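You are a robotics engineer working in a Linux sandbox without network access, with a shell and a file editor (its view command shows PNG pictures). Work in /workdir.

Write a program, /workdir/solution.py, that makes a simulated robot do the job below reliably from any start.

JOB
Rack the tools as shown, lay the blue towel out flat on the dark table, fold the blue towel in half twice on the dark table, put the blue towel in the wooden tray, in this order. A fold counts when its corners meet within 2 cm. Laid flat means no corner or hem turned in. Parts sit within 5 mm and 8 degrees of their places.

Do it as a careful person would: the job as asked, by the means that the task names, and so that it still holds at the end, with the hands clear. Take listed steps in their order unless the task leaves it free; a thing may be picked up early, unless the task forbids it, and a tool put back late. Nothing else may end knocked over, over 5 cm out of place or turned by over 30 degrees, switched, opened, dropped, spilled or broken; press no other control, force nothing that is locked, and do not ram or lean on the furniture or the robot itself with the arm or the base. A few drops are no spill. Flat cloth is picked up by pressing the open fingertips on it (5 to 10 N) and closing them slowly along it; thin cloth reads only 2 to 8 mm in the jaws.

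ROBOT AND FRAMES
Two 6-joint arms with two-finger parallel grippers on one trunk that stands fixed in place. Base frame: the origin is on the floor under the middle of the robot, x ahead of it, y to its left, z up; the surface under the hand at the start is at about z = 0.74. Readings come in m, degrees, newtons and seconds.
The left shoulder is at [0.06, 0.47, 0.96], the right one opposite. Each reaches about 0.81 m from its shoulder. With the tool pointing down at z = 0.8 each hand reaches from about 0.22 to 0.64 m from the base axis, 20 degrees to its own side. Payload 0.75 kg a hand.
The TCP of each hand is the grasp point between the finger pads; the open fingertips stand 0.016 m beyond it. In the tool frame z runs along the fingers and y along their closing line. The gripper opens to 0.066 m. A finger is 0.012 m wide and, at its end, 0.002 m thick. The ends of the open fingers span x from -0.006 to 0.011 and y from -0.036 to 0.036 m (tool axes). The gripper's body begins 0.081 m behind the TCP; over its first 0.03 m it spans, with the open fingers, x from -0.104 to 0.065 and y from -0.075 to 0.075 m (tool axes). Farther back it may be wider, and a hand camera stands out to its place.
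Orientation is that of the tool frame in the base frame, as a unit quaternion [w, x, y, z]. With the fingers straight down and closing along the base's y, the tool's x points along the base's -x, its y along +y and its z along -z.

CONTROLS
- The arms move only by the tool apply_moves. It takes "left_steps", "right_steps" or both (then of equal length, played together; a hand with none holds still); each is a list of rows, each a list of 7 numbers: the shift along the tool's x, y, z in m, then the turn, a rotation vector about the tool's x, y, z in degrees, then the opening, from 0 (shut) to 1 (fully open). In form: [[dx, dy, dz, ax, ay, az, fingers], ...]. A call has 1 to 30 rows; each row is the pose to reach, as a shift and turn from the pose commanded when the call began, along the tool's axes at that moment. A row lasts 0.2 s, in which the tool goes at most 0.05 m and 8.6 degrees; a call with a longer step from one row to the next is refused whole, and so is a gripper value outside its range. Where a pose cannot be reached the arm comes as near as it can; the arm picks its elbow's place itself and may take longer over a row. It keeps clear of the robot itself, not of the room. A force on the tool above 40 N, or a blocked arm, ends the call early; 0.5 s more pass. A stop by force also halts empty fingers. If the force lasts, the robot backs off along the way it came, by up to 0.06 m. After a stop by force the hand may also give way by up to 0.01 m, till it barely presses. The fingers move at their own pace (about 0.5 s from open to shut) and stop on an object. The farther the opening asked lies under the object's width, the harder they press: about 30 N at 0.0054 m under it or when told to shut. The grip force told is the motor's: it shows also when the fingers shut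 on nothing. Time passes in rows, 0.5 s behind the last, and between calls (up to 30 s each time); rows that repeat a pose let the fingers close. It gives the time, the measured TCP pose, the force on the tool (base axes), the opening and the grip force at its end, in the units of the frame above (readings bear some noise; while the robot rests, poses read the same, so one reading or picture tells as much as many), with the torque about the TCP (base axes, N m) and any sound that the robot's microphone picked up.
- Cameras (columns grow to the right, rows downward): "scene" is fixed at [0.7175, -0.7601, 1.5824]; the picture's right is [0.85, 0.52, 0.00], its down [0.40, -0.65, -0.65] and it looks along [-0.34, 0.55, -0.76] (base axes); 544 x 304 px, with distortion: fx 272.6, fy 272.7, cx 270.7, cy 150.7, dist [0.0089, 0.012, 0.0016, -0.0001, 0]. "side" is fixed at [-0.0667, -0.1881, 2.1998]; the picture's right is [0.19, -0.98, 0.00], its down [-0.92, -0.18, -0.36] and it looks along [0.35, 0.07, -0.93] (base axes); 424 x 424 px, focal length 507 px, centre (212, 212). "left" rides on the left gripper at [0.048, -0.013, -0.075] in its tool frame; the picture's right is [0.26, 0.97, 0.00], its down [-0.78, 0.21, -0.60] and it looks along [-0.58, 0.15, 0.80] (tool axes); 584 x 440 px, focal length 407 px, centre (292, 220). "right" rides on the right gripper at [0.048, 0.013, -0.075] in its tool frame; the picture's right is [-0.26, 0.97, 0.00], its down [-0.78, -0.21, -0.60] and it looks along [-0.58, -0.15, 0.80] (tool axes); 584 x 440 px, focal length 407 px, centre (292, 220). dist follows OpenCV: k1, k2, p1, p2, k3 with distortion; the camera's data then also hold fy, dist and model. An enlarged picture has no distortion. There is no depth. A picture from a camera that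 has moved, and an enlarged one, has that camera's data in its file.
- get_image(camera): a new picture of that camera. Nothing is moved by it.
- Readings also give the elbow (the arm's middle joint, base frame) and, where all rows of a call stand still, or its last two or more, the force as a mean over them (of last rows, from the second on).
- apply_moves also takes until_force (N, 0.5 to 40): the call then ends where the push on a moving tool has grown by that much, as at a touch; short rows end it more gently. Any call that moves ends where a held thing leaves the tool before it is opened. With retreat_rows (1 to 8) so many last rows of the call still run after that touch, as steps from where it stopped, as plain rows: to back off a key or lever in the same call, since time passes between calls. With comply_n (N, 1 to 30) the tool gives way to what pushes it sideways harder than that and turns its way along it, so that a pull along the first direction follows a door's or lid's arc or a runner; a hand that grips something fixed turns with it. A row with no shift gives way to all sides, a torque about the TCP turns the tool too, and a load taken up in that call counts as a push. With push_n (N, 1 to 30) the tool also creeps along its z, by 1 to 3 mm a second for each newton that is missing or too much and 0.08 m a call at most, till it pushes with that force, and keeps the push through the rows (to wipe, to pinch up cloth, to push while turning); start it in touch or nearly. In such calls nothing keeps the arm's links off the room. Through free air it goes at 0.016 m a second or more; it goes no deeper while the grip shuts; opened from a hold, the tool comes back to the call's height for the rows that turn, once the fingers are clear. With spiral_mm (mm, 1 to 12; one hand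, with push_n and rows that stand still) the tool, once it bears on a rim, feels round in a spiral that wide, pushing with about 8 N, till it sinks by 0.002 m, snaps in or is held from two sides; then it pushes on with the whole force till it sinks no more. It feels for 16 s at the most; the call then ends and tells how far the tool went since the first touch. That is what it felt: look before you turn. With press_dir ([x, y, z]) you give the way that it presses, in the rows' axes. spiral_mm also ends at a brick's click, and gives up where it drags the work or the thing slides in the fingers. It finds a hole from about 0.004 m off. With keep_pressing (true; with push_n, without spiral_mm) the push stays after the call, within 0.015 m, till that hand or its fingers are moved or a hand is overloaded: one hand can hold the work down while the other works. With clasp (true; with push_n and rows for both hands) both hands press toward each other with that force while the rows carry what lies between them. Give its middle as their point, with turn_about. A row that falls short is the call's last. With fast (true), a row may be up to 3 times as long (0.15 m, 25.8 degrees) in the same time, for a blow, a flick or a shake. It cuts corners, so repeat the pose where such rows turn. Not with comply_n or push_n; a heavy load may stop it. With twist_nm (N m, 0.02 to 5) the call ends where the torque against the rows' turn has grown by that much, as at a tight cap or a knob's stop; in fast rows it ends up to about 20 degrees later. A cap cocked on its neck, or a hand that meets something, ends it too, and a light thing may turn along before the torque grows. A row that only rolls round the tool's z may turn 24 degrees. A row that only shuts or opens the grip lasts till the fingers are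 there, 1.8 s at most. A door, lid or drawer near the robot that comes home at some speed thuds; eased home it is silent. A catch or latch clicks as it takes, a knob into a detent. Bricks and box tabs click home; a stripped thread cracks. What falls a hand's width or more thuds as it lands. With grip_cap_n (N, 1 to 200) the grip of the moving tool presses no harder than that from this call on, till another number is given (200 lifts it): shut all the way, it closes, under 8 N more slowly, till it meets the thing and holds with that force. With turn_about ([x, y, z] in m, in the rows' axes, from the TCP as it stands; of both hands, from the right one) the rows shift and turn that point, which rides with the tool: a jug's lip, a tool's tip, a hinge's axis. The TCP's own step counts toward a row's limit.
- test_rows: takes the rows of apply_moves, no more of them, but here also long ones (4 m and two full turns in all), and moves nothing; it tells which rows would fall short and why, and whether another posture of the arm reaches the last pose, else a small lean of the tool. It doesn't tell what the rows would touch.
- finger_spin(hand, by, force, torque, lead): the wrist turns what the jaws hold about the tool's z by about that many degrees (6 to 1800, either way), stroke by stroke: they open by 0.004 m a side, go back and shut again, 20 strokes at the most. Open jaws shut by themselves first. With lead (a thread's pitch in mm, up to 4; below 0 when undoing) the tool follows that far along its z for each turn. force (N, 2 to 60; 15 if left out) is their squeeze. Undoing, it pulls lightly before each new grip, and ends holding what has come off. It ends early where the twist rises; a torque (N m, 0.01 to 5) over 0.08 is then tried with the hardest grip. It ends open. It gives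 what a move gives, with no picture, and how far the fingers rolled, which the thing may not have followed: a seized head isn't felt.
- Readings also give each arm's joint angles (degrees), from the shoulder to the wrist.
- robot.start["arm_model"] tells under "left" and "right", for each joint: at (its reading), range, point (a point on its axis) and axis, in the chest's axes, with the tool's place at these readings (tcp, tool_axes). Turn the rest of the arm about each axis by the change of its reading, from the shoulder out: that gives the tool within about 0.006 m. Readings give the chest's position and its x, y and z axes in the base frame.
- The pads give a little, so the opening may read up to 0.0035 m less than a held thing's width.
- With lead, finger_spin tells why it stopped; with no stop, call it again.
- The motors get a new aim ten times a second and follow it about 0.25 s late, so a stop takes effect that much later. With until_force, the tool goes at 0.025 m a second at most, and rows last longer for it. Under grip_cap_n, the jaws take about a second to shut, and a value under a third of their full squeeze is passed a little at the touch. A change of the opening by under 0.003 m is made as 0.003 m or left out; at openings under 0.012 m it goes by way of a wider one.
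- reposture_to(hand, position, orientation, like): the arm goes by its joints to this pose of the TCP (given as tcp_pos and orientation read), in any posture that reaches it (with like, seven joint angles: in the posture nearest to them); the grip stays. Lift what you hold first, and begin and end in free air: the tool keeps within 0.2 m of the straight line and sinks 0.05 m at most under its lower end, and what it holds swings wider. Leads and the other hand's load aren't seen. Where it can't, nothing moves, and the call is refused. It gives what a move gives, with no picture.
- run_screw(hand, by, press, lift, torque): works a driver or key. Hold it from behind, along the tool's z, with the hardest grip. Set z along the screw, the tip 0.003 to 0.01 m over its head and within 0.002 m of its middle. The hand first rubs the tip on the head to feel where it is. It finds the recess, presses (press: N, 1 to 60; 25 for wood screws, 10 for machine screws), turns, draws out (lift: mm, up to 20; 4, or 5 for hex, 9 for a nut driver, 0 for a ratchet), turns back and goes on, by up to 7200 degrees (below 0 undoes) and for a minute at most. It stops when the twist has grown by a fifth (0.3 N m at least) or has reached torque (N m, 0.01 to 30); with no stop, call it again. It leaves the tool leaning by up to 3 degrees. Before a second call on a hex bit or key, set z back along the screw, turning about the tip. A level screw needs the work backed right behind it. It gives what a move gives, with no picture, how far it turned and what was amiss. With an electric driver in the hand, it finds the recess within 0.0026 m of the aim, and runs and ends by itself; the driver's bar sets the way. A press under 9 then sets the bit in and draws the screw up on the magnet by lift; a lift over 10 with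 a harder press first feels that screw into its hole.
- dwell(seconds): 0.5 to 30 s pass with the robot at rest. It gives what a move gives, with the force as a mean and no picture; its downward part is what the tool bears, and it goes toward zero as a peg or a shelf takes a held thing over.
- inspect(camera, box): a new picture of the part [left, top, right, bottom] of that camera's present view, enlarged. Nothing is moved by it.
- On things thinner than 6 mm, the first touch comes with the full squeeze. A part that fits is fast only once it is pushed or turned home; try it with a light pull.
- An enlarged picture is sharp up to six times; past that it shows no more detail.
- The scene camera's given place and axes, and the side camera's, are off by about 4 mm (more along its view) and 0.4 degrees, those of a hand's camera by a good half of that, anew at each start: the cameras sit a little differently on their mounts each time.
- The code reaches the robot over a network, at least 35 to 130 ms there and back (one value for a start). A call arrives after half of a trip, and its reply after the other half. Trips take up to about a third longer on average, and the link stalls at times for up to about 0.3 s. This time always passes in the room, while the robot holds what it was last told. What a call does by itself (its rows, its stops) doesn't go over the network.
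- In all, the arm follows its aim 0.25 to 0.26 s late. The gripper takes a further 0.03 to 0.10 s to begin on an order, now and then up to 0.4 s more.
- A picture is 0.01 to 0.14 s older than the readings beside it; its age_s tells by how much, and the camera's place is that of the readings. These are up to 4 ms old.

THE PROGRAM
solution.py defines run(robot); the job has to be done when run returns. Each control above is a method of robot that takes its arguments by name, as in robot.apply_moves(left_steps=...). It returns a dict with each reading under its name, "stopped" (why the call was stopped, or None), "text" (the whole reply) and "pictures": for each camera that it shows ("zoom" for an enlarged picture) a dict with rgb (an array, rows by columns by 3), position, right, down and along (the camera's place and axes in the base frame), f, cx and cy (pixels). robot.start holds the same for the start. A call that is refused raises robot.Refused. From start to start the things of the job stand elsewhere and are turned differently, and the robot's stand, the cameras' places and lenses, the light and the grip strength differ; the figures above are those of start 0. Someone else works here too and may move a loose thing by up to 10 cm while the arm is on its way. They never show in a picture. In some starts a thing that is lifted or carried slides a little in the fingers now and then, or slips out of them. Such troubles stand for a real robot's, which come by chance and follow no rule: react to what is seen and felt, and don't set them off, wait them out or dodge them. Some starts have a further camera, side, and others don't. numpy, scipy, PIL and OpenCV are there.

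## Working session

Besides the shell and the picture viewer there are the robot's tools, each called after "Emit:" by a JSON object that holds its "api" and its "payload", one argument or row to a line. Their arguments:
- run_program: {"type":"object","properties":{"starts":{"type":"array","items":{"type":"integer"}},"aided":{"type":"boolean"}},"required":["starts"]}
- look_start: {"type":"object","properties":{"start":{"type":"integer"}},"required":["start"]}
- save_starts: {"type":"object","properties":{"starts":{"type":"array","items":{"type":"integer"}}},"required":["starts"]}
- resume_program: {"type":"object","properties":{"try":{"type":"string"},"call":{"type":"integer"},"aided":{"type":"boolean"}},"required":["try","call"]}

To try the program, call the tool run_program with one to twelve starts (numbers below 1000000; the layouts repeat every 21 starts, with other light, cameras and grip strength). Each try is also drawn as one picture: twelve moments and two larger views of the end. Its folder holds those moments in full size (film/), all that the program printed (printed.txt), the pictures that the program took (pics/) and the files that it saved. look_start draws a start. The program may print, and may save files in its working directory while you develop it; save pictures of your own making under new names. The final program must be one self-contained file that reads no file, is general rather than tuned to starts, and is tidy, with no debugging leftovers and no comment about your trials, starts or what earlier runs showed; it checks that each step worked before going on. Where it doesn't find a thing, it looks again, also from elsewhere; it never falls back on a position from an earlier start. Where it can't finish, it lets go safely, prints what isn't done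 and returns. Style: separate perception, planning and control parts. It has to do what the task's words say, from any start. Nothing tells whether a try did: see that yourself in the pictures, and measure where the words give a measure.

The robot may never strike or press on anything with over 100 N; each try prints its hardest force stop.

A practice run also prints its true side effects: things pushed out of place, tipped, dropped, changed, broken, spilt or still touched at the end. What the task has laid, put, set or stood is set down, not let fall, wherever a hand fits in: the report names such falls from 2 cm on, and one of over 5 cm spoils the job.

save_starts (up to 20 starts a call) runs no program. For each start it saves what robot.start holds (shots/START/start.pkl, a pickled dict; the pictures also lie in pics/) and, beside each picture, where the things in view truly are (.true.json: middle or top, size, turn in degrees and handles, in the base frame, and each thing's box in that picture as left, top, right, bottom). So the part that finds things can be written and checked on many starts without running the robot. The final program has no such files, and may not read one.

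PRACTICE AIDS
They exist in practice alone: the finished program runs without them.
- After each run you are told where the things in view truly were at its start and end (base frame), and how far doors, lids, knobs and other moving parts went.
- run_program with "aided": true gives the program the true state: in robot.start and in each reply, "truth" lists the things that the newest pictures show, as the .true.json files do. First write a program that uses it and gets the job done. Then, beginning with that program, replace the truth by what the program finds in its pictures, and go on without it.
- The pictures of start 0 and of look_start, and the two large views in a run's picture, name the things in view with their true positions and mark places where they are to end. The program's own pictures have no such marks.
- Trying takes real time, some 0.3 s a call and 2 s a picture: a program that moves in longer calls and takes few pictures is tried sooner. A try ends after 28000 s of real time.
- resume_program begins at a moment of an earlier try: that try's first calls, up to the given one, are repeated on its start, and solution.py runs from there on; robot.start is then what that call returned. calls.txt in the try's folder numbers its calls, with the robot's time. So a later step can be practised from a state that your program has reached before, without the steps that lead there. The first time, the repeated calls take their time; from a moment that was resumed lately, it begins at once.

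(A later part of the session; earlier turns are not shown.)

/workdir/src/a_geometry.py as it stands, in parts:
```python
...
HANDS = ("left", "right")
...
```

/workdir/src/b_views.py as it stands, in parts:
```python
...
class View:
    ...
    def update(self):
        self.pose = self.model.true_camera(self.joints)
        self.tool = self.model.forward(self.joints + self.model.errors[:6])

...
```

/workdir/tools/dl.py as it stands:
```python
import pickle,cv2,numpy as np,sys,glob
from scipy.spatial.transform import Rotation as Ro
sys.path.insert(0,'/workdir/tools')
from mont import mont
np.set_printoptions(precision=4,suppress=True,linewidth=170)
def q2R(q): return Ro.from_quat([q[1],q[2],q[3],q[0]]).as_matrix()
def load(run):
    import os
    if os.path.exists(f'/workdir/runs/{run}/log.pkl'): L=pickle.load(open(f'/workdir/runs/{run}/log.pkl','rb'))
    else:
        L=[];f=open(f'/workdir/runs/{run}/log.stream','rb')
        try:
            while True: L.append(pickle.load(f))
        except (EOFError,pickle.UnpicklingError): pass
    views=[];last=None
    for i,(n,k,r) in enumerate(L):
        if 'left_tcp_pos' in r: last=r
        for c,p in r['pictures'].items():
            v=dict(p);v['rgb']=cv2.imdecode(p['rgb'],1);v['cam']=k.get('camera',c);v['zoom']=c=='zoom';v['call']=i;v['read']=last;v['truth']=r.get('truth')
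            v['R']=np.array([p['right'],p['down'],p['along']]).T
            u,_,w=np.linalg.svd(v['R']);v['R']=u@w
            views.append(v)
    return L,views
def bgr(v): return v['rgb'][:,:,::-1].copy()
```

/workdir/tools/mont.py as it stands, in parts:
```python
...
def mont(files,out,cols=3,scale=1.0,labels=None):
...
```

```bash
cd /workdir && cat src/b_views.py src/m_control.py src/p_survey.py
```

```text
# ======================================================================================
# Perception: views and calibration
# ======================================================================================

# One open finger's outline: (x, y, z) in the tool frame, y counted outward from its pad.
FINGER_SHAPE = np.array([[x, y, z] for z, xs, ys in ((0.017, (-0.007, 0.007), (0.0, 0.003)),
                                                     (-0.020, (-0.019, 0.019), (0.0, 0.013)),
                                                     (-0.050, (-0.029, 0.029), (0.0, 0.020)))
                         for x in xs for y in ys])


class Chart:
    """A level grid over the table; rows run along x and columns along y."""

    def __init__(self, low, high, step):
        self.low, self.step = np.array(low[:2], float), step
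        self.shape = tuple(int(n) + 1 for n in np.round((np.array(high[:2]) - self.low) / step))

    @classmethod
    def around(cls, centre, radius, step):
        return cls(np.asarray(centre)[:2] - radius, np.asarray(centre)[:2] + radius, step)

    def place(self, cells):
        return self.low + np.asarray(cells, float) * self.step

    def cell(self, xy):
        return (np.asarray(xy)[..., :2] - self.low) / self.step

    def places(self):
        return self.place(np.moveaxis(np.indices(self.shape), 0, -1))

    def sample(self, image, xy, outside=0.0):
        cells = np.moveaxis(self.cell(xy), -1, 0)
        return ndimage.map_coordinates(image.astype(np.float32), cells, order=1, cval=outside)


class View:
    """One picture with its camera. A hand camera's pose follows the calibration of its arm."""

    def __init__(self, picture, model=None, opening=MAX_OPENING):
        self.rgb = np.ascontiguousarray(picture["rgb"], np.uint8)
        self.K = np.array([[picture["f"], 0.0, picture["cx"] - 0.5],
                           [0.0, picture.get("fy", picture["f"]), picture["cy"] - 0.5], [0.0, 0.0, 1.0]])
        if "dist" in picture:
            self.rgb = cv2.undistort(self.rgb, self.K, np.array(picture["dist"], float))
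        self.size = self.rgb.shape[1::-1]
        self.model, self.pose = model, camera_pose(picture)
        self.clear = np.ones(self.rgb.shape[:2], np.uint8)
        if model is not None:
            self.joints = model.camera_joints(self.pose)
            self.update()
            self._hide_fingers(opening)

    def update(self):
        self.pose = self.model.true_camera(self.joints)
        self.tool = self.model.forward(self.joints + self.model.errors[:6])

    def _hide_fingers(self, opening):
        for side in (-1.0, 1.0):
            shape = (FINGER_SHAPE + [0.0, opening / 2, 0.0]) * [1.0, side, 1.0]
            self.hide(self.tool.p + shape @ self.tool.R.T, 8)

    def hide(self, points, margin=0):
        """Mark the outline of these points as blocked."""
        pixels, depth = self.project(points)
        if (depth > 0.005).sum() >= 3:
            hull = cv2.convexHull(np.clip(pixels[depth > 0.005], -5000, 5000).astype(np.int32))
            cv2.fillPoly(self.clear, [hull], 0)
            cv2.polylines(self.clear, [hull], True, 0, 2 * margin + 1)

    def project(self, points):
        c = (np.asarray(points) - self.pose.p) @ self.pose.R @ self.K.T
        return c[..., :2] / np.maximum(c[..., 2:], 1e-6), c[..., 2]

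    def rays(self, pixels):
        """Directions in the camera's own axes, scaled to unit depth."""
        return at_height(pixels, 1.0) @ np.linalg.inv(self.K).T

    def on_level(self, pixels, z):
        d = self.rays(pixels) @ self.pose.R.T
        return self.pose.p + d * ((z - self.pose.p[2]) / d[..., 2])[..., None]

    def sample(self, image, pixels):
        """Values of a picture-sized array at these pixels; zero outside."""
        flat = np.asarray(pixels, np.float32).reshape(-1, 2)
        count = len(flat)
        grid = np.concatenate([flat, np.zeros((-count % 1024, 2), np.float32)]).reshape(-1, 1024, 2)
        values = cv2.remap(image, np.clip(grid, -9, 9999), None, cv2.INTER_LINEAR)
        return values.reshape((-1,) + image.shape[2:])[:count].reshape(np.shape(pixels)[:-1] + image.shape[2:])

    def sees(self, points):
        pixels, depth = self.project(points)
        return (self.sample(self.clear, pixels) > 0) & (depth > 0.01)

    def homography(self, chart, z):
        plane = np.array([[0.0, chart.step, chart.low[0]], [chart.step, 0.0, chart.low[1]], [0.0, 0.0, z]])
        return self.K @ self.pose.R.T @ (plane - np.outer(self.pose.p, UP))

    def flatten(self, image, chart, z=TABLE_Z):
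        """A picture-sized array as it would lie on the chart at this height."""
        return cv2.warpPerspective(image, self.homography(chart, z), chart.shape[::-1],
                                   flags=cv2.INTER_LINEAR | cv2.WARP_INVERSE_MAP)

    def steep_part(self, sine):
        """Mask of the clear pixels that look down at least this steeply."""
        rays = self.rays(np.moveaxis(np.indices(self.clear.shape)[::-1], 0, -1).astype(np.float32))
        return self.clear * (unit(rays) @ self.pose.R[2] < -sine)

    def coverage(self, chart, z=TABLE_Z, sine=0.25):
        """Which cells of the chart the view shows."""
        ahead = (at_height(chart.places(), z) - self.pose.p) @ self.pose.R[:, 2] > 0
        return (self.flatten(self.steep_part(sine) * 255, chart, z) > 250) & ahead


def masked_blur(image, mask, sigma):
    weight = mask.astype(np.float32)
    total = cv2.GaussianBlur(weight, (0, 0), sigma) + 1e-4
    if image.ndim == 3:
        weight, total = weight[..., None], total[..., None]
    return cv2.GaussianBlur(image * weight, (0, 0), sigma) / total


def grain_map(view, chart):
    """The table's grain on the chart with even contrast, and the mask of where it is seen."""
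    rgb = view.rgb.astype(np.float32)
    wood = (rgb[..., 0] > 1.08 * rgb[..., 2]).astype(np.uint8) * 255
    mask = view.coverage(chart, sine=0.45) & (view.flatten(wood, chart) > 128)
    mask = cv2.erode(mask.astype(np.uint8), np.ones((3, 3), np.uint8))
    shade = view.flatten(cv2.GaussianBlur(np.log(rgb[..., 1:].mean(2) + 10), (0, 0), 0.6), chart)
    grain = np.clip(masked_blur(shade, mask, 0.8) - masked_blur(shade, mask, 4.0), -0.08, 0.08)
    grain *= mask / np.sqrt(masked_blur(grain * grain, mask, 8.0) + 1e-5)
    return grain.astype(np.float16), mask


def match_grain(first, second, search, half=13):
    """Cells (column, row) of the same spots of grain in two maps, or None if they do not agree."""
    both = cv2.erode(first[1] & second[1], np.ones((2 * half - 5,) * 2, np.uint8))
    border = half + search + 1
    cells = np.argwhere(both[border:-border:12, border:-border:12]) * 12 + border
    pairs = []
    for r, c in cells[np.random.default_rng(0).permutation(len(cells))[:60]]:
        patch = first[0][r - half:r + half + 1, c - half:c + half + 1].astype(np.float32)
        area = second[0][r - border + 1:r + border, c - border + 1:c + border].astype(np.float32)
        _, peak, _, (x, y) = cv2.minMaxLoc(cv2.matchTemplate(area, patch, cv2.TM_CCORR) / patch.size)
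        if peak < 0.3 or not (0 < x < 2 * search and 0 < y < 2 * search):
            continue
        s = cv2.matchTemplate(area[y - 1:y + 2 * half + 2, x - 1:x + 2 * half + 2], patch, cv2.TM_CCOEFF_NORMED)
        mixed = (s[2, 2] + s[0, 0] - s[0, 2] - s[2, 0]) / 4
        curvature = np.array([[s[1, 2] - 2 * s[1, 1] + s[1, 0], mixed], [mixed, s[2, 1] - 2 * s[1, 1] + s[0, 1]]])
        if s[1, 1] < 0.5 or np.linalg.eigvalsh(curvature).max() > -0.01:
            continue
        rest = -np.linalg.solve(curvature, [(s[1, 2] - s[1, 0]) / 2, (s[2, 1] - s[0, 1]) / 2])
        if np.abs(rest).max() <= 1:
            pairs.append([(c, r), (c + x - search + rest[0], r + y - search + rest[1])])
    if len(pairs) < 9:
        return None
    pairs = np.array(pairs, float)
    _, agree = cv2.findHomography(pairs[:, 0], pairs[:, 1], cv2.RANSAC, 1.2)
    return pairs[agree[:, 0] > 0] if agree is not None and agree.sum() >= 9 else None


def calibrate(models, views):
    """Fit both arms' errors so that all hand views agree on the table's grain.

    Returns the number of agreeing matches for each hand.
    """
    chart = Chart((0.19, -0.80), (1.05, 0.80), 0.00125)
    spread = np.tile([4.0] * 6 + [0.002] * 3 + [0.25] * 3, 2)
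    of_hand = [np.array([v.model.hand == hand for v in views]) for hand in HANDS]
    joints = np.array([v.joints for v in views])
    counts = {hand: 0 for hand in HANDS}
    for search, scales in ((56, (30.0, 10.0, 3.0, 1.0)), (16, (3.0, 1.0, 0.5)), (4, (0.5, 0.4))):
        maps = [grain_map(v, chart) for v in views]
        owners, rays = [], []
        for i in range(len(views)):
            for j in range(i):
                overlap = (maps[i][1][::8, ::8] & maps[j][1][::8, ::8]).sum()
                pairs = match_grain(maps[i], maps[j], search) if overlap > 80 else None
                if pairs is not None:
                    spots = at_height(chart.place(pairs[..., ::-1]), TABLE_Z)
                    rays.append(np.stack([views[k].rays(views[k].project(spots[:, n])[0])
                                          for n, k in enumerate((i, j))], 1))
                    owners += [(i, j)] * len(pairs)
        if not owners:
            break
        owners, rays = np.array(owners), np.concatenate(rays)

        def residuals(x):
            places, axes = np.zeros((len(views), 3)), np.zeros((len(views), 3, 3))
            for hand, mine, errors in zip(HANDS, of_hand, x.reshape(2, 12)):
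                places[mine], axes[mine] = models[hand].true_camera(joints[mine], errors)
            d = np.einsum("nkij,nkj->nki", axes[owners], rays)
            depth = (TABLE_Z - places[owners, 2]) / d[..., 2]
            spots = places[owners, :2] + d[..., :2] * depth[..., None]
            misses = (spots[:, 0] - spots[:, 1]) * (views[0].K[0, 0] / depth.mean(1))[:, None]
            return np.concatenate([misses.ravel(), 2.0 * x / spread])

        x = np.concatenate([models[hand].errors for hand in HANDS])
        for scale in scales:
            x = gauss_newton(residuals, x, spread * 1e-3, 3, scale, 2 * len(owners))
        agree = length(residuals(x)[:2 * len(owners)].reshape(-1, 2)) < 1.0
        for hand, mine, errors in zip(HANDS, of_hand, x.reshape(2, 12)):
            models[hand].errors = errors
            counts[hand] = int((agree & mine[owners].all(1)).sum())
        for view in views:
            view.update()
    return counts


# ======================================================================================
# Control: moving the arms
# ======================================================================================

class Arm:
    """What is known of one arm: its model, the pose last commanded and the latest readings."""

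    def __init__(self, hand, start):
        self.hand = hand
        self.model = ArmModel(hand, start)
        self.take_readings(start)
        self.command = self.read
        self.command_known = True
        self.grip = self.width

    def take_readings(self, reply):
        w, x, y, z = reply[self.hand + "_orientation"]
        self.read = Pose(np.array(reply[self.hand + "_tcp_pos"]), Rotation.from_quat([x, y, z, w]).as_matrix())
        self.force = np.array(reply.get(self.hand + "_mean force", reply[self.hand + "_force"]))
        self.width = reply[self.hand + "_gripper_width"]

    @property
    def pose(self):
        """Where the tool truly is."""
        return self.model.true_pose(self.read)

    @property
    def aim(self):
        """Where the tool would truly be without the sag and friction of the joints."""
        return self.model.true_pose(self.command)

    def allowing_for_lag(self, target):
        """The aim that brings the tool to the target if it keeps its present lag."""
        pose, aim = self.pose, self.aim
        return Pose(target.p + aim.p - pose.p, aim.R @ pose.R.T @ target.R)

    def rows(self, poses, grips):
        p, R = self.command
        shifts, turns = (poses.p - p) @ R, to_rotvec(R.T @ poses.R)
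        return np.column_stack([shifts, turns, np.clip(grips / MAX_OPENING, 0.0, 1.0)]).tolist()


def eased(count):
    """Fractions of a way for so many rows, with a gentle start and end."""
    speed = np.minimum(np.minimum(np.arange(count) + 1, count - np.arange(count)), 2.5)
    return np.cumsum(speed) / speed.sum()


class Body:
    """Both arms and the cameras. All poses are true poses; the readings' errors are dealt with here."""

    ROW_TIME = 0.2

    def __init__(self, robot):
        self.robot = robot
        self.arms = {hand: Arm(hand, robot.start) for hand in HANDS}
        self.models = {hand: arm.model for hand, arm in self.arms.items()}
        self.fixed_cameras = [name for name in robot.start["pictures"] if name not in HANDS]
        self.reply = robot.start

    def _call(self, name, **arguments):
        self.reply = getattr(self.robot, name)(**arguments)
        for arm in self.arms.values():
            arm.take_readings(self.reply)

    def look(self, camera):
        picture = self.robot.get_image(camera=camera)["pictures"][camera]
        if camera in HANDS:
            return View(picture, self.models[camera], self.arms[camera].width)
        return View(picture)

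    def wait(self, seconds):
        self._call("dwell", seconds=seconds)

    def play(self, paths, grips=None, **options):
        """Run rows of aims, the same number for each hand. Returns whether all of them were run."""
        count = len(next(iter(paths.values())).p)
        reads = {hand: self.models[hand].read_pose(path) for hand, path in paths.items()}
        grips = {hand: np.broadcast_to((grips or {}).get(hand, self.arms[hand].grip), count) for hand in paths}
        for part in np.array_split(np.arange(count), -(-count // 30)):
            pieces = {hand: Pose(read.p[part], read.R[part]) for hand, read in reads.items()}
            steps = {hand + "_steps": self.arms[hand].rows(piece, grips[hand][part]) for hand, piece in pieces.items()}
            self._call("apply_moves", **steps, **options)
            cut_short = bool(self.reply["stopped"]) or any("out of reach" in key for key in self.reply)
            for hand, piece in pieces.items():
                arm = self.arms[hand]
                arm.grip = float(grips[hand][part[-1]])
                arm.command = Pose(piece.p[-1], piece.R[-1])
                if cut_short or "push_n" in options:
                    arm.command, arm.command_known = arm.read, False
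            if cut_short:
                return False
        return True

    def follow(self, ways, speed=0.2, hold=0, grips=None, **options):
        """Lead each hand through its list of aims (equally long lists), at this speed at the most."""
        ways = {hand: [self.arms[hand].aim] + list(way) for hand, way in ways.items()}
        legs = len(next(iter(ways.values()))) - 1
        fine = np.linspace(0.0, 1.0, 9)
        costs = np.zeros(legs)
        for hand, way in ways.items():
            for i in range(legs):
                leg = self.models[hand].blend(way[i], way[i + 1], fine)
                turns = length(to_rotvec(np.swapaxes(leg.R[:-1], 1, 2) @ leg.R[1:]))
                costs[i] = max(costs[i], length(leg.p[-1] - leg.p[0]) / (speed * self.ROW_TIME), 8 * turns.max() / 7.8, 1e-3)
        count = int(np.ceil(costs.sum()))
        while np.diff(eased(count), prepend=0.0).max() * costs.sum() > 1.0:
            count += 1
        stations = np.interp(np.append(eased(count), [1.0] * hold) * costs.sum(), np.append(0.0, np.cumsum(costs)), np.arange(legs + 1))
        leg_of = np.minimum(stations.astype(int), legs - 1)
        paths = {}
        for hand, way in ways.items():
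            poses = [self.models[hand].blend(way[i], way[i + 1], s - i) for i, s in zip(leg_of, stations)]
            paths[hand] = Pose(np.array([q.p for q in poses]), np.array([q.R for q in poses]))
        return self.play(paths, grips, **options)

    def move(self, aims, speed=0.2, hold=0, grips=None, **options):
        return self.follow({hand: [aim] for hand, aim in aims.items()}, speed, hold, grips, **options)

    def settle(self, targets, speed=0.08, **options):
        """Move so that the tools, not just their aims, come to the targets."""
        return self.move({hand: self.arms[hand].allowing_for_lag(t) for hand, t in targets.items()}, speed, 1, **options)

    def set_grips(self, grips, rows=1, **options):
        """Open or shut the fingers evenly over so many rows, the arms at rest."""
        t = np.arange(1, rows + 1) / rows
        aims = {hand: self.arms[hand].aim for hand in grips}
        paths = {hand: Pose(np.tile(aim.p, (rows, 1)), np.tile(aim.R, (rows, 1, 1))) for hand, aim in aims.items()}
        ramps = {hand: self.arms[hand].grip + t * (grip - self.arms[hand].grip) for hand, grip in grips.items()}
        return self.play(paths, ramps, **options)

    def regain_command(self, hand):
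        """In free air, give the arm an absolute pose again after a call that ended at an unknown one."""
        arm = self.arms[hand]
        if not arm.command_known:
            pose = Pose(arm.read.p + 0.008 * UP, arm.read.R)
            x, y, z, w = Rotation.from_matrix(pose.R).as_quat()
            like = [float(a) for a in self.reply[hand + "_joint angles"]]
            try:
                self._call("reposture_to", hand=hand, position=pose.p.tolist(), orientation=[w, x, y, z], like=like)
            except self.robot.Refused:
                return
            arm.command, arm.command_known = pose, True


# ======================================================================================
# Control: first look round
# ======================================================================================

# Views for the calibration and the first search: spot on the table (y toward the hand's own
# side), yaw (toward that side), pitch, distance and lean.
SURVEY = (((0.46, 0.06), -55.0, 32.0, 0.42, 0.0),
          ((0.47, 0.16), -100.0, 18.0, 0.38, 10.0),
          ((0.42, 0.36), -120.0, 12.0, 0.38, -10.0),
          ((0.58, 0.26), -25.0, 28.0, 0.40, 12.0),
          ((0.38, 0.22), -20.0, 2.0, 0.34, -12.0),
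          ((0.45, 0.44), 35.0, 15.0, 0.38, 0.0),
          ((0.55, 0.46), 0.0, 26.0, 0.40, -12.0))


def survey(body):
    """Look over the table with both hands and calibrate the arms on those views."""
    views = []
    for (x, y), yaw, pitch, distance, lean in SURVEY:
        body.move({hand: body.models[hand].looking_at((x, side * y, TABLE_Z), side * yaw, pitch, distance, side * lean)
                   for hand, side in zip(HANDS, (1.0, -1.0))}, hold=2, grips=dict.fromkeys(HANDS, MAX_OPENING))
        views += [body.look(hand) for hand in HANDS]
    matches = calibrate(body.models, views)
    return views, matches
```

```bash
cd /workdir && cat exp/dev.py exp/cl1.py tools/build.sh tools/lib.py
```

```text
import pickle, time, os, sys, traceback
np.set_printoptions(precision=4,suppress=True,linewidth=200)
class Spy:
    def __init__(s,robot):
        s.r=robot;s.start=robot.start;s.Refused=robot.Refused;s.truth={};s.body=None
        s.f=open('log.stream','wb');s.n=0;s.t=robot.start.get('t',0);s.rec('start',{},robot.start,0)
    def rec(s,name,k,r,w):
        d=dict(r);d['pictures']={c:{a:(cv2.imencode('.png',v)[1] if a=='rgb' else v) for a,v in p.items()} for c,p in r.get('pictures',{}).items()};d['wall']=w
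        if s.body: d['errors']={h:m.errors.copy() for h,m in s.body.models.items()}
        for t in r.get('truth') or []: s.truth[t['name']+('T' if 'top' in t else '')]=t
        s.t=r.get('t',s.t)
        pickle.dump((name,k,d),s.f);s.f.flush()
    def __getattr__(s,name):
        def f(**k):
            t=time.time();r=getattr(s.r,name)(**k);s.n+=1;s.rec(name,k,r,time.time()-t)
            ex={a:b for a,b in r.items() if not a.startswith(('left_','right_','chest','truth','text','pictures','taken')) and 'joints allow' not in a and a!='t' and b}
            if ex: note('   !',ex)
            return r
        return f
_F=None;SPY=None
def note(*a):
    global _F
    if _F is None: _F=open('o.txt','w')
    print(f'[{SPY.n} {SPY.t:.0f}s]' if SPY else '',*a,file=_F,flush=True)
def show(b,h,tag=''):
    a=b.arms[h];note(tag,h,'pos',(a.pose.p*1e3).round(1),'lag',((a.pose.p-a.aim.p)*1e3).round(1),'F',a.force.round(1),'w',a.width,b.reply[h+'_finger_force'])
def run(robot):
    global SPY
    SPY=Spy(robot);t=time.time();c=time.process_time()
    try: main(SPY)
    except BaseException: note(traceback.format_exc());print(traceback.format_exc()[-400:])
    print('wall %.0f cpu %.0f'%(time.time()-t,time.process_time()-c))
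def boot(robot):
    b=Body(robot);robot.body=b;cv2.setNumThreads(1)
    f='/workdir/cal/%s.pkl'%hashlib_key(robot)
    if robot.start['t']>0:
        for h,e in pickle.load(open(f,'rb')).items(): b.models[h].errors=e
        for h in HANDS:
            b.arms[h].command_known=False
            if b.arms[h].width<.015: b.arms[h].grip=0
        return b,None
    if os.path.exists(f) and not globals().get('SURVEY_ALWAYS'):
        for h,e in pickle.load(open(f,'rb')).items(): b.models[h].errors=e
        return b,None
    views,m=survey(b);note('matches',m,*[b.models[h].errors.round(3) for h in HANDS])
    pickle.dump({h:b.models[h].errors for h in HANDS},open(f,'wb'))
    return b,views
def hashlib_key(robot): return os.path.basename(os.getcwd()).split('start')[1].split('_')[0]
def corners(robot): return np.array(robot.truth['blue towel']['own_corners'])
def pinch(b,h,xy,R,opening=.04,force=7):
    a=b.arms[h];tip=at_height(xy,TABLE_Z+.002);t=Pose(tip-R@[.004,0,TIP_LENGTH],R)
    b.move({h:raised(t,.07)},grips={h:opening});b.settle({h:raised(t,.03)});b.settle({h:raised(t,.008)});show(b,h,'above')
    b.set_grips({h:opening},6,push_n=force,press_dir=(R.T@-UP).tolist());show(b,h,'pressed')
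    b.set_grips({h:0},8);show(b,h,'shut')
def main(robot):
    b,_=boot(robot);h='right'
    C=corners(robot);c=np.array(robot.truth['blue towel']['centre']);note(C)
    k=np.argmin(C[:,0]);xy=C[k,:2]+.015*unit(c[:2]-C[k,:2])
    b.move({'left':Pose(np.array([.4,.2,1.05]),attitude(-70,40)),h:b.models[h].looking_at(c,0,25,.32)},hold=2);b.look(h)
    pinch(b,h,xy,attitude(b.models[h].heading(xy),12));b.look(h)
    b.move({h:raised(b.arms[h].aim,.05)},.1);show(b,h,'lift');b.look(h);note(corners(robot))
    b.move({h:raised(b.arms[h].aim,.15)},.1);show(b,h,'lift');b.look('scene');note(corners(robot))
    b.move({h:Pose(np.array([.5,-.3,1.22]),attitude(20,30))},.1);b.regain_command(h);show(b,h,'lift');b.look('scene');note(corners(robot))
    b.move({h:Pose(np.array([.47,-.12,1.22]),attitude(40,30)),'left':Pose(np.array([.40,.25,1.05]),attitude(-75,50))},.1);show(b,h,'lift');b.look('left');b.look('scene');b.look(h);note(robot.truth['blue towel'])
    b.wait(2);b.look('left');note(corners(robot))
    b.move({h:Pose(np.array([.47,-.12,1.22]),attitude(130,0,-30))},.1,hold=3);b.look('left');note(corners(robot))
    b.move({h:Pose(np.array([.47,-.12,1.22]),attitude(40,30))},.1)
    b.follow({h:[Pose(np.array([.47,.0,1.18]),attitude(40,20)),Pose(np.array([.55,-.15,.88]),attitude(40,20)),Pose(np.array([.6,-.35,.78]),attitude(20,20))],'left':[Pose(np.array([.40,.3,1.05]),attitude(-75,20))]*3},.1);b.look('scene');note(corners(robot))
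    b.set_grips({h:.04},2);b.move({h:b.models[h].looking_at(np.array([.55,-.2,.74]),20,25,.42)},hold=2,grips={h:.066});b.look(h);b.look('scene');note(robot.truth['blue towel'])
#!/bin/bash
cd /workdir; (echo 'import os;os.environ["OMP_NUM_THREADS"]=os.environ["OPENBLAS_NUM_THREADS"]="1"'; cat src/*.py exp/dev.py "$@") > solution.py; python3 -m py_compile solution.py
import sys,glob,os
os.environ.setdefault('OMP_NUM_THREADS','1');os.environ.setdefault('OPENBLAS_NUM_THREADS','1')
sys.path.insert(0,'/workdir/tools')
from dl import *
for f in sorted(glob.glob('/workdir/src/*.py')): exec(compile(open(f).read(),f,'exec'))
def start_of(L):
    s=dict(L[0][2]);s['pictures']={c:{**p,'rgb':cv2.imdecode(p['rgb'],1)} for c,p in s['pictures'].items()};return s
def models_of(L):
    s=start_of(L);return {h:ArmModel(h,s) for h in HANDS}
def mkview(v,models):
    h=v['cam'];V=View(v,models.get(h),v['read'][h+'_gripper_width'] if h in HANDS else 0);V.call=v['call'];V.cam=h;V.truth=v.get('truth');V.read=v['read'];return V
```

Emit:
{"api": "run_program", "payload": {
  "starts": [0],
  "aided": true
}}

```text
start 0: the program ran to its end; ended at 86 s after 52 calls; force stops 0; side effects: none; picture: runs/006_start0/film.png
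truly, at the start (base frame, m): tool stand middle [0.554, 0.269, 0.766], turned 87.0 degrees; small shaker middle [0.391, 0.386, 0.789], turned 84.0 degrees; copper jigger middle [0.427, 0.275, 0.776], turned -155.0 degrees; walnut muddler middle [0.436, 0.089, 0.816], turned 58.0 degrees; short bar spoon middle [0.296, 0.269, 0.757], turned -87.0 degrees; strainer top middle [0.337, 0.116, 0.764], turned -5.0 degrees; shaker cap middle [0.588, 0.047, 0.751], turned -72.0 degrees; blue towel middle [0.646, -0.452, 0.76], its own corners [[0.686, -0.499, 0.745], [0.738, -0.41, 0.745], [0.731, -0.408, 0.767], [0.584, -0.558, 0.741]], 22% lying open; dark table top [0.63, -0.1, 0.74], turned -90.0 degrees; wooden tray top [0.37, -0.467, 0.746], turned -88.0 degrees; spoon rest middle [0.296, 0.274, 0.748], turned -87.0 degrees; wooden tray middle [0.37, -0.467, 0.755], turned -88.0 degrees
truly, at the end (base frame, m): tool stand middle [0.554, 0.269, 0.766], turned 87.0 degrees; small shaker middle [0.391, 0.386, 0.789], turned 84.0 degrees; copper jigger middle [0.427, 0.275, 0.776], turned -155.0 degrees; walnut muddler middle [0.436, 0.089, 0.816], turned 58.0 degrees; short bar spoon middle [0.296, 0.269, 0.757], turned -87.0 degrees; strainer top middle [0.337, 0.116, 0.764], turned -5.0 degrees; shaker cap middle [0.588, 0.047, 0.751], turned -72.0 degrees; blue towel middle [0.528, -0.175, 0.752], its own corners [[0.395, -0.136, 0.753], [0.501, -0.166, 0.741], [0.499, -0.118, 0.759], [0.602, -0.351, 0.756]], 38% lying open; dark table top [0.63, -0.1, 0.74], turned -90.0 degrees; wooden tray top [0.37, -0.467, 0.746], turned -88.0 degrees; spoon rest middle [0.296, 0.274, 0.748], turned -87.0 degrees; wooden tray middle [0.37, -0.467, 0.755], turned -88.0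 degrees; leaflet middle [0.742, 0.242, 0.873], turned -87.0 degrees
wall 236 cpu 9
```

```bash
cd /workdir && cat runs/006_start0/o.txt; cat tools/dl.py tools/mont.py; ls runs/006_start0 runs/006_start0/film; cat runs/006_start0/calls.txt | cut -c1-150 | head -70
```

```text
[21 20s] matches {'left': 463, 'right': 750} [-2.141 -0.05  -0.549  6.195  1.297  0.2    0.002  0.     0.001  0.098 -0.237 -0.01 ] [ 1.388  0.277 -0.298 -3.911 -0.865  0.086  0.001 -0.    -0.001  0.005  0.111  0.008]
[21 20s] [[ 0.686 -0.499  0.745]
 [ 0.738 -0.41   0.745]
 [ 0.731 -0.408  0.767]
 [ 0.584 -0.558  0.741]]
[26 36s] above right pos [ 591.4 -545.   766. ] lag [1.3 5.4 1.6] F [ 1.2 -0.6  1.8] w 0.04 0.1
[27 38s] pressed right pos [ 593.1 -545.3  757.4] lag [0. 0. 0.] F [-0.8 -0.2  6.2] w 0.04 0.0
[28 50s] shut right pos [ 595.8 -542.4  757.6] lag [2.6 2.9 0.2] F [-0.9  0.8 10.4] w 0.0026 4.8
[30 52s] lift right pos [ 586.2 -542.8  784.2] lag [ -6.9   2.5 -23.2] F [ 4.1 -0.3 -3.1] w 0.0023 4.0
[31 52s] [[ 0.686 -0.499  0.745]
 [ 0.738 -0.411  0.744]
 [ 0.729 -0.409  0.76 ]
 [ 0.584 -0.543  0.767]]
[32 54s] lift right pos [ 589.4 -545.7  929.9] lag [ -3.7  -0.4 -27.5] F [ 0.7 -0.5 -3.6] w 0.0023 3.7
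[33 54s] [[ 0.688 -0.499  0.744]
 [ 0.738 -0.411  0.763]
 [ 0.726 -0.444  0.77 ]
 [ 0.587 -0.545  0.913]]
[35 60s] lift right pos [ 502.4 -301.9 1209. ] lag [ 1.   0.2 -8.2] F [-5.7 -1.5 -6.5] w 0.0023 3.9
[36 60s] [[ 0.479 -0.343  0.85 ]
 [ 0.52  -0.3    0.757]
 [ 0.508 -0.228  0.956]
 [ 0.506 -0.297  1.192]]
[37 63s] lift right pos [ 465.3 -124.2 1204.4] lag [ 1.2  0.9 -8. ] F [-3.5 -2.4 -3.3] w 0.0023 4.5
[40 63s] {'name': 'blue towel', 'centre': [0.465, -0.113, 0.965], 'corners': [[0.37, -0.122, 0.828], [0.376, -0.153, 0.839], [0.566, -0.115, 0.897], [0.566, -0.073, 0.932]], 'top_z': 1.198, 'own_corners': [[0.456, -0.163, 0.844], [0.473, -0.108, 0.751], [0.44, -0.064, 0.952], [0.469, -0.115, 1.187]], 'lies_open': 0.15}
[42 66s] [[ 0.466 -0.168  0.845]
 [ 0.486 -0.115  0.752]
 [ 0.45  -0.059  0.951]
 [ 0.469 -0.115  1.187]]
[44 70s] [[ 0.539 -0.125  0.86 ]
 [ 0.467 -0.128  0.753]
 [ 0.438 -0.126  0.929]
 [ 0.469 -0.111  1.183]]
[48 82s] [[ 0.395 -0.136  0.752]
 [ 0.501 -0.166  0.741]
 [ 0.498 -0.12   0.76 ]
 [ 0.6   -0.347  0.759]]
[52 86s] {'name': 'blue towel', 'centre': [0.528, -0.175, 0.752], 'corners': [[0.548, -0.321, 0.741], [0.602, -0.351, 0.756], [0.614, -0.08, 0.748], [0.399, -0.068, 0.767]], 'top_z': 0.791, 'own_corners': [[0.395, -0.136, 0.753], [0.501, -0.166, 0.741], [0.499, -0.118, 0.759], [0.602, -0.351, 0.756]], 'lies_open': 0.38}
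import pickle,cv2,numpy as np,sys,glob
from scipy.spatial.transform import Rotation as Ro
sys.path.insert(0,'/workdir/tools')
from mont import mont
np.set_printoptions(precision=4,suppress=True,linewidth=170)
def q2R(q): return Ro.from_quat([q[1],q[2],q[3],q[0]]).as_matrix()
def load(run):
    import os
    if os.path.exists(f'/workdir/runs/{run}/log.pkl'): L=pickle.load(open(f'/workdir/runs/{run}/log.pkl','rb'))
    else:
        L=[];f=open(f'/workdir/runs/{run}/log.stream','rb')
        try:
            while True: L.append(pickle.load(f))
        except (EOFError,pickle.UnpicklingError): pass
    views=[];last=None
    for i,(n,k,r) in enumerate(L):
        if 'left_tcp_pos' in r: last=r
        for c,p in r['pictures'].items():
            v=dict(p);v['rgb']=cv2.imdecode(p['rgb'],1);v['cam']=k.get('camera',c);v['zoom']=c=='zoom';v['call']=i;v['read']=last;v['truth']=r.get('truth')
            v['R']=np.array([p['right'],p['down'],p['along']]).T
            u,_,w=np.linalg.svd(v['R']);v['R']=u@w
            views.append(v)
    return L,views
def bgr(v): return v['rgb'][:,:,::-1].copy()
import sys,cv2,numpy as np
def mont(files,out,cols=3,scale=1.0,labels=None):
    ims=[cv2.imread(f) if isinstance(f,str) else f for f in files]
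    ims=[cv2.resize(i,None,fx=scale,fy=scale,interpolation=cv2.INTER_CUBIC if scale>1 else cv2.INTER_AREA) if scale!=1 else i.copy() for i in ims]
    h=max(i.shape[0] for i in ims);w=max(i.shape[1] for i in ims)
    rows=(len(ims)+cols-1)//cols
    M=np.zeros((rows*h,cols*w,3),np.uint8)
    for k,i in enumerate(ims):
        if labels: cv2.putText(i,str(labels[k]),(4,16),0,0.55,(0,0,0),3);cv2.putText(i,str(labels[k]),(4,16),0,0.55,(0,255,255),1)
        M[k//cols*h:k//cols*h+i.shape[0],k%cols*w:k%cols*w+i.shape[1]]=i
    cv2.imwrite(out,M)
if __name__=='__main__':
    mont(sys.argv[4:],sys.argv[1],int(sys.argv[2]),float(sys.argv[3]),[f.split('/')[-3]+' '+f.split('/')[-1][:-4] if f.count('/')>1 else f for f in sys.argv[4:]])
runs/006_start0:
calls.txt
film
film.png
log.stream
o.txt
pics
printed.txt
solution.py

runs/006_start0/film:
00_0s.png
01_6s.png
02_18s.png
03_31s.png
04_38s.png
05_55s.png
06_60s.png
07_63s.png
08_70s.png
09_78s.png
10_86s.png
11_86s.png
1 2.8 s apply_moves
2 2.9 s get_image
3 2.9 s get_image
4 5.5 s apply_moves
5 5.6 s get_image
6 5.7 s get_image
7 7.8 s apply_moves
8 7.9 s get_image
9 8.0 s get_image
10 11.9 s apply_moves
11 12.0 s get_image
12 12.1 s get_image
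13 14.4 s apply_moves
14 14.5 s get_image
15 14.6 s get_image
16 17.6 s apply_moves
17 17.6 s get_image
18 17.7 s get_image
19 20.1 s apply_moves
20 20.1 s get_image
21 20.2 s get_image
22 31.2 s apply_moves
23 31.2 s get_image
24 33.2 s apply_moves
25 34.8 s apply_moves
26 35.9 s apply_moves
27 37.7 s apply_moves
28 50.5 s apply_moves
29 50.5 s get_image
30 51.9 s apply_moves
31 51.9 s get_image
32 54.5 s apply_moves
33 54.5 s get_image
34 59.3 s apply_moves
35 60.1 s reposture_to
36 60.2 s get_image
37 62.9 s apply_moves
38 63.0 s get_image
39 63.1 s get_image
40 63.1 s get_image
41 65.7 s dwell
42 65.7 s get_image
43 69.7 s apply_moves
44 69.8 s get_image
45 73.1 s apply_moves
46 77.5 s apply_moves
47 81.7 s apply_moves
48 81.7 s get_image
49 82.9 s apply_moves
50 86.1 s apply_moves
51 86.1 s get_image
52 86.2 s get_image
```

View /workdir/runs/006_start0/film.png

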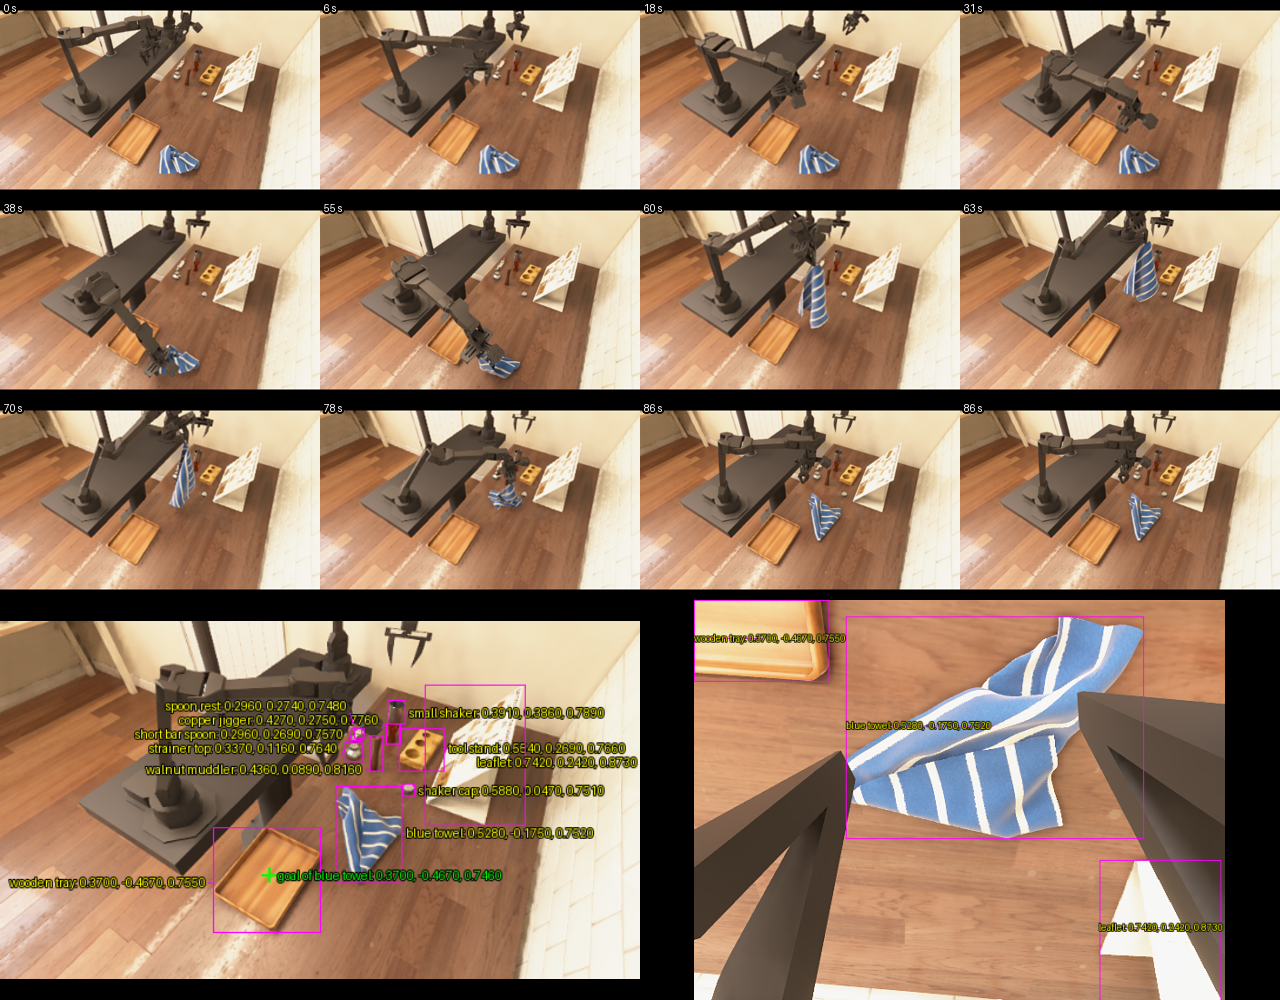

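```bash
cd /workdir && cat > tools/sh.py <<'E'
import sys
from lib import *
# usage: sh.py run cols scale calls...
run=sys.argv[1];L,V=load(run);cols=int(sys.argv[2]);sc=float(sys.argv[3]);calls=sys.argv[4:]
S=set()
for c in calls:
    if '-' in c: a,b=c.split('-');S|=set(range(int(a),int(b)+1))
    else: S.add(int(c))
vs=[v for v in V if v['call'] in S]
mont([bgr(v)[::-1,::-1].copy() if v['cam'] in HANDS else bgr(v) for v in vs],'/workdir/view/a.png',cols,sc,[f"{v['call']} {v['cam']}" for v in vs])
E
python3 tools/sh.py 006_start0 3 0.8 23 29 31 38 39 40 42 44 51; python3 -c "
import sys;sys.path.insert(0,'tools')
from lib import *
L,V=load('006_start0')
t=0
for i,(n,k,r) in enumerate(L):
    print(i,n[:5],round(r.get('t',t)-t,1),round(r['wall'],1),end=' | ');t=r.get('t',t)
"
```

```text
0 start 0.0 0 | 1 apply 2.8 3.5 | 2 get_i 0.0 1.1 | 3 get_i 0.0 0.7 | 4 apply 2.7 3.1 | 5 get_i 0.0 1.3 | 6 get_i 0.0 0.7 | 7 apply 2.3 2.1 | 8 get_i 0.0 1.0 | 9 get_i 0.0 0.7 | 10 apply 4.1 3.6 | 11 get_i 0.0 1.4 | 12 get_i 0.0 0.8 | 13 apply 2.5 2.5 | 14 get_i 0.0 1.0 | 15 get_i 0.0 0.8 | 16 apply 3.2 3.7 | 17 get_i 0.0 1.3 | 18 get_i 0.0 0.7 | 19 apply 2.5 2.7 | 20 get_i 0.0 0.9 | 21 get_i 0.0 0.8 | 22 apply 11.1 10.8 | 23 get_i 0.0 1.3 | 24 apply 2.0 2.6 | 25 apply 1.6 1.8 | 26 apply 1.1 1.2 | 27 apply 1.8 4.7 | 28 apply 12.8 38.4 | 29 get_i 0.0 1.8 | 30 apply 1.4 5.0 | 31 get_i 0.0 1.2 | 32 apply 2.6 10.2 | 33 get_i 0.0 1.3 | 34 apply 4.8 19.6 | 35 repos 0.8 2.6 | 36 get_i 0.0 1.7 | 37 apply 2.8 8.7 | 38 get_i 0.0 1.2 | 39 get_i 0.0 1.0 | 40 get_i 0.0 1.0 | 41 dwell 2.8 7.2 | 42 get_i 0.0 1.1 | 43 apply 4.0 10.8 | 44 get_i 0.0 1.7 | 45 apply 3.4 11.1 | 46 apply 4.4 15.2 | 47 apply 4.2 18.5 | 48 get_i 0.0 1.2 | 49 apply 1.2 3.4 | 50 apply 3.2 5.1 | 51 get_i 0.0 1.2 | 52 get_i 0.0 0.6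 | 
```

View /workdir/view/a.png

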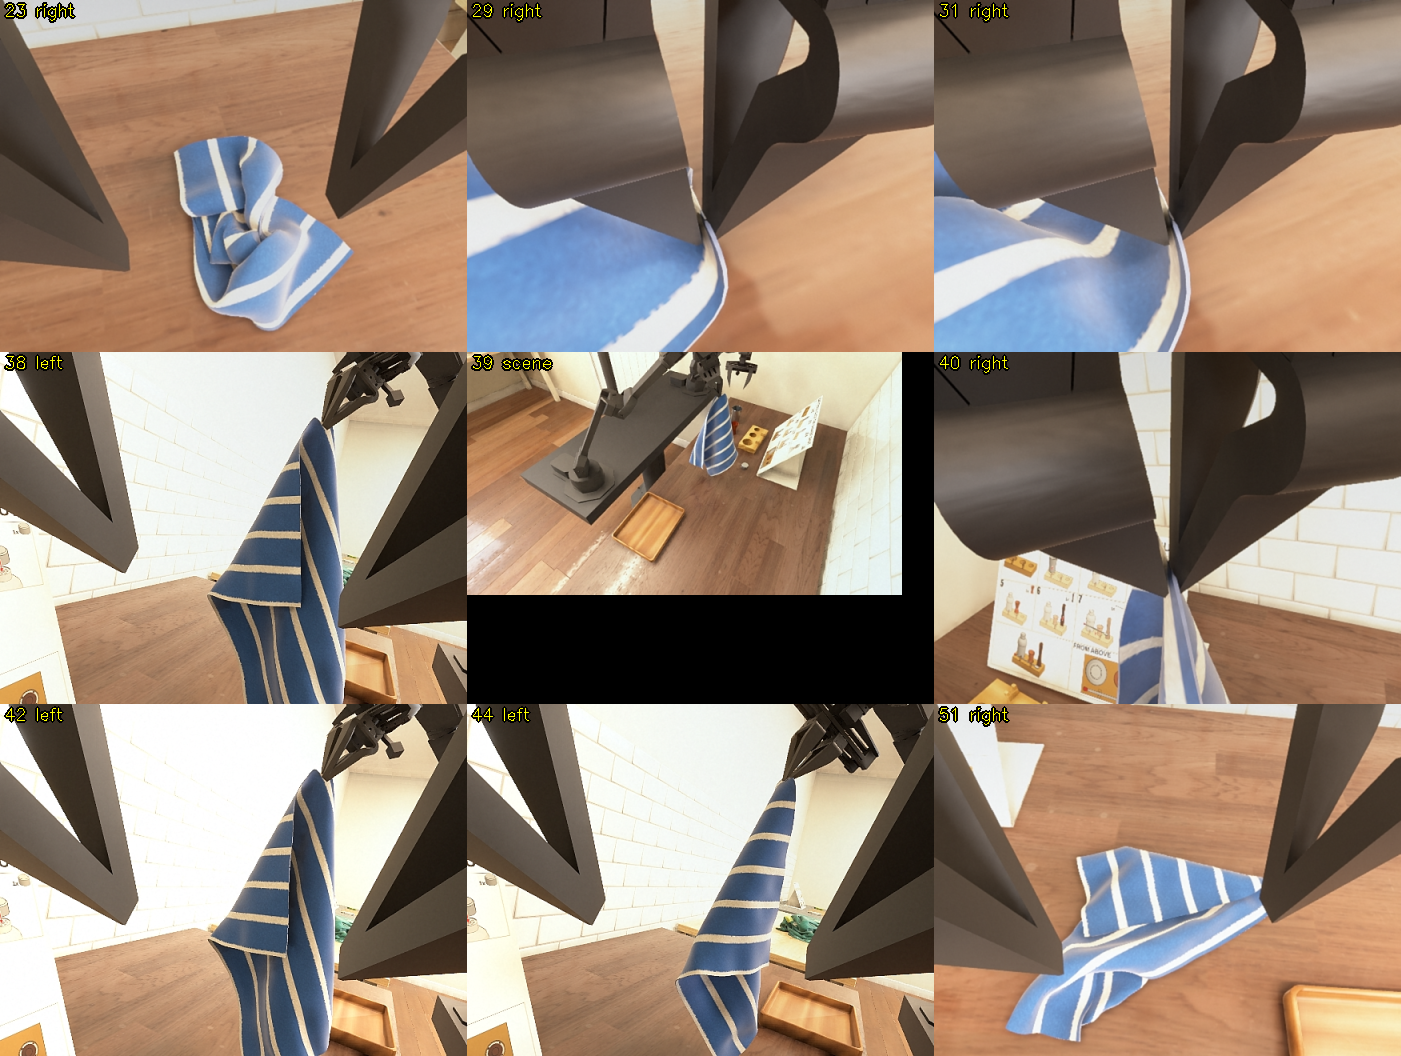

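```bash
cd /workdir && ls shots/0 shots/0/pics; cat > tools/lay.py <<'E'
import json,glob,numpy as np,cv2
from mont import mont
def things(s):
    T={}
    for f in glob.glob(f'/workdir/shots/{s}/pics/*.true.json'):
        d=json.load(open(f));d=d if isinstance(d,list) else d.get('things',d)
        for t in d: T[t['name']+('T' if 'top' in t else '')]=t
    return T
if __name__=='__main__':
  print(things(0))
E
python3 tools/lay.py
```

```text
shots/0:
pics
start.pkl

shots/0/pics:
000_left.json
000_left.png
000_left.true.json
000_right.json
000_right.png
000_right.true.json
000_scene.json
000_scene.png
000_scene.true.json
000_side.json
000_side.png
000_side.true.json
{'tool stand': {'name': 'tool stand', 'centre': [0.554, 0.269, 0.766], 'size': [0.2, 0.096, 0.053], 'yaw': 87.0, 'tilt': 0, 'foot_top_z': [0.74, 0.793], 'box': [283, 217, 439, 341]}, 'small shaker': {'name': 'small shaker', 'centre': [0.391, 0.386, 0.789], 'size': [0.06, 0.06, 0.098], 'yaw': 84.0, 'tilt': 0, 'foot_top_z': [0.74, 0.838], 'box': [517, 157, 584, 245]}, 'copper jigger': {'name': 'copper jigger', 'centre': [0.427, 0.275, 0.776], 'size': [0.044, 0.044, 0.073], 'yaw': -155.0, 'tilt': 0, 'foot_top_z': [0.74, 0.813], 'box': [408, 164, 440, 192]}, 'walnut muddler': {'name': 'walnut muddler', 'centre': [0.436, 0.089, 0.816], 'size': [0.03, 0.03, 0.152], 'yaw': 58.0, 'tilt': 0, 'foot_top_z': [0.74, 0.892], 'box': [212, 127, 267, 224]}, 'short bar spoon': {'name': 'short bar spoon', 'centre': [0.296, 0.269, 0.757], 'size': [0.187, 0.023, 0.011], 'yaw': -87.0, 'tilt': 0, 'foot_top_z': [0.751, 0.762], 'box': [388, 14, 584, 84]}, 'strainer top': {'name': 'strainer top', 'centre': [0.337, 0.116, 0.764], 'size': [0.065, 0.065, 0.048], 'yaw': -5.0, 'tilt': 0, 'foot_top_z': [0.74, 0.788], 'box': [271, 7, 343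, 86]}, 'shaker cap': {'name': 'shaker cap', 'centre': [0.588, 0.047, 0.751], 'size': [0.036, 0.036, 0.023], 'yaw': -72.0, 'tilt': 0, 'foot_top_z': [0.74, 0.763], 'box': [168, 238, 203, 273]}, 'blue towel': {'name': 'blue towel', 'centre': [0.646, -0.452, 0.76], 'corners': [[0.538, -0.458, 0.744], [0.584, -0.558, 0.741], [0.74, -0.441, 0.753], [0.738, -0.41, 0.745]], 'top_z': 0.797, 'own_corners': [[0.686, -0.499, 0.745], [0.738, -0.41, 0.745], [0.731, -0.408, 0.767], [0.584, -0.558, 0.741]], 'lies_open': 0.22}, 'dark tableT': {'name': 'dark table', 'top': [0.63, -0.1, 0.74], 'size': [1.48, 0.74], 'yaw': -90.0}, 'wooden trayT': {'name': 'wooden tray', 'top': [0.37, -0.467, 0.746], 'size': [0.238, 0.188], 'yaw': -88.0}, 'spoon rest': {'name': 'spoon rest', 'centre': [0.296, 0.274, 0.748], 'size': [0.09, 0.028, 0.016], 'yaw': -87.0, 'tilt': 0, 'foot_top_z': [0.74, 0.756], 'box': [437, 22, 552, 82]}, 'wooden tray': {'name': 'wooden tray', 'centre': [0.37, -0.467, 0.755], 'size': [0.25, 0.2, 0.03], 'yaw': -88.0, 'tilt': 0, 'foot_top_z': [0.74, 0.77]}}
```

```bash
cd /workdir && cat > tools/laydraw.py <<'E'
from lay import *
S=300
def px(p): return (int((0.75-p[1])*S),int((0.95-p[0])*S))
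ims=[]
for s in range(21):
    T=things(s+21) if s+21<40 else {};T.update(things(s));im=np.full((int(.75*S),int(1.5*S),3),255,np.uint8)
    for y in (.47,-.47):
        for r in (.6,.7): cv2.circle(im,px((.06,y)),int(r*S),(220,220,220),1)
    cv2.line(im,px((.26,1)),px((.26,-1)),(0,0,0))
    for n,t in T.items():
        if n=='blue towel': cv2.polylines(im,[np.array([px(c) for c in t['corners']])],True,(255,0,0),2);continue
        if n=='wooden trayT': continue
        c=np.array(t.get('centre',t.get('top'))[:2]);a=np.radians(t['yaw']);u=np.array([np.cos(a),np.sin(a)]);v=np.array([-u[1],u[0]]);w,h=t['size'][:2]
        col={'tool stand':(0,140,255),'wooden tray':(0,100,160),'leaflet':(150,150,150),'spoon rest':(200,0,200),'short bar spoon':(200,150,200),'walnut muddler':(0,0,0),'copper jigger':(0,0,255),'small shaker':(0,160,0),'strainer top':(160,160,0),'shaker cap':(255,150,0)}.get(n,(0,0,0))
        if w==h: cv2.circle(im,px(c),int(w/2*S),col,-1)
        else: cv2.polylines(im,[np.array([px(c+i*w/2*u+j*h/2*v) for i,j in ((1,1),(1,-1),(-1,-1),(-1,1))])],True,col,2)
        if n=='tool stand': cv2.circle(im,px(c+.06*u),4,col,-1)
    cv2.rectangle(im,(0,0),(im.shape[1]-1,im.shape[0]-1),(0,0,0));ims.append(im)
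mont(ims,'/workdir/view/a.png',4,1,list(range(21)))
E
python3 tools/laydraw.py
```

```text
(no output)
```

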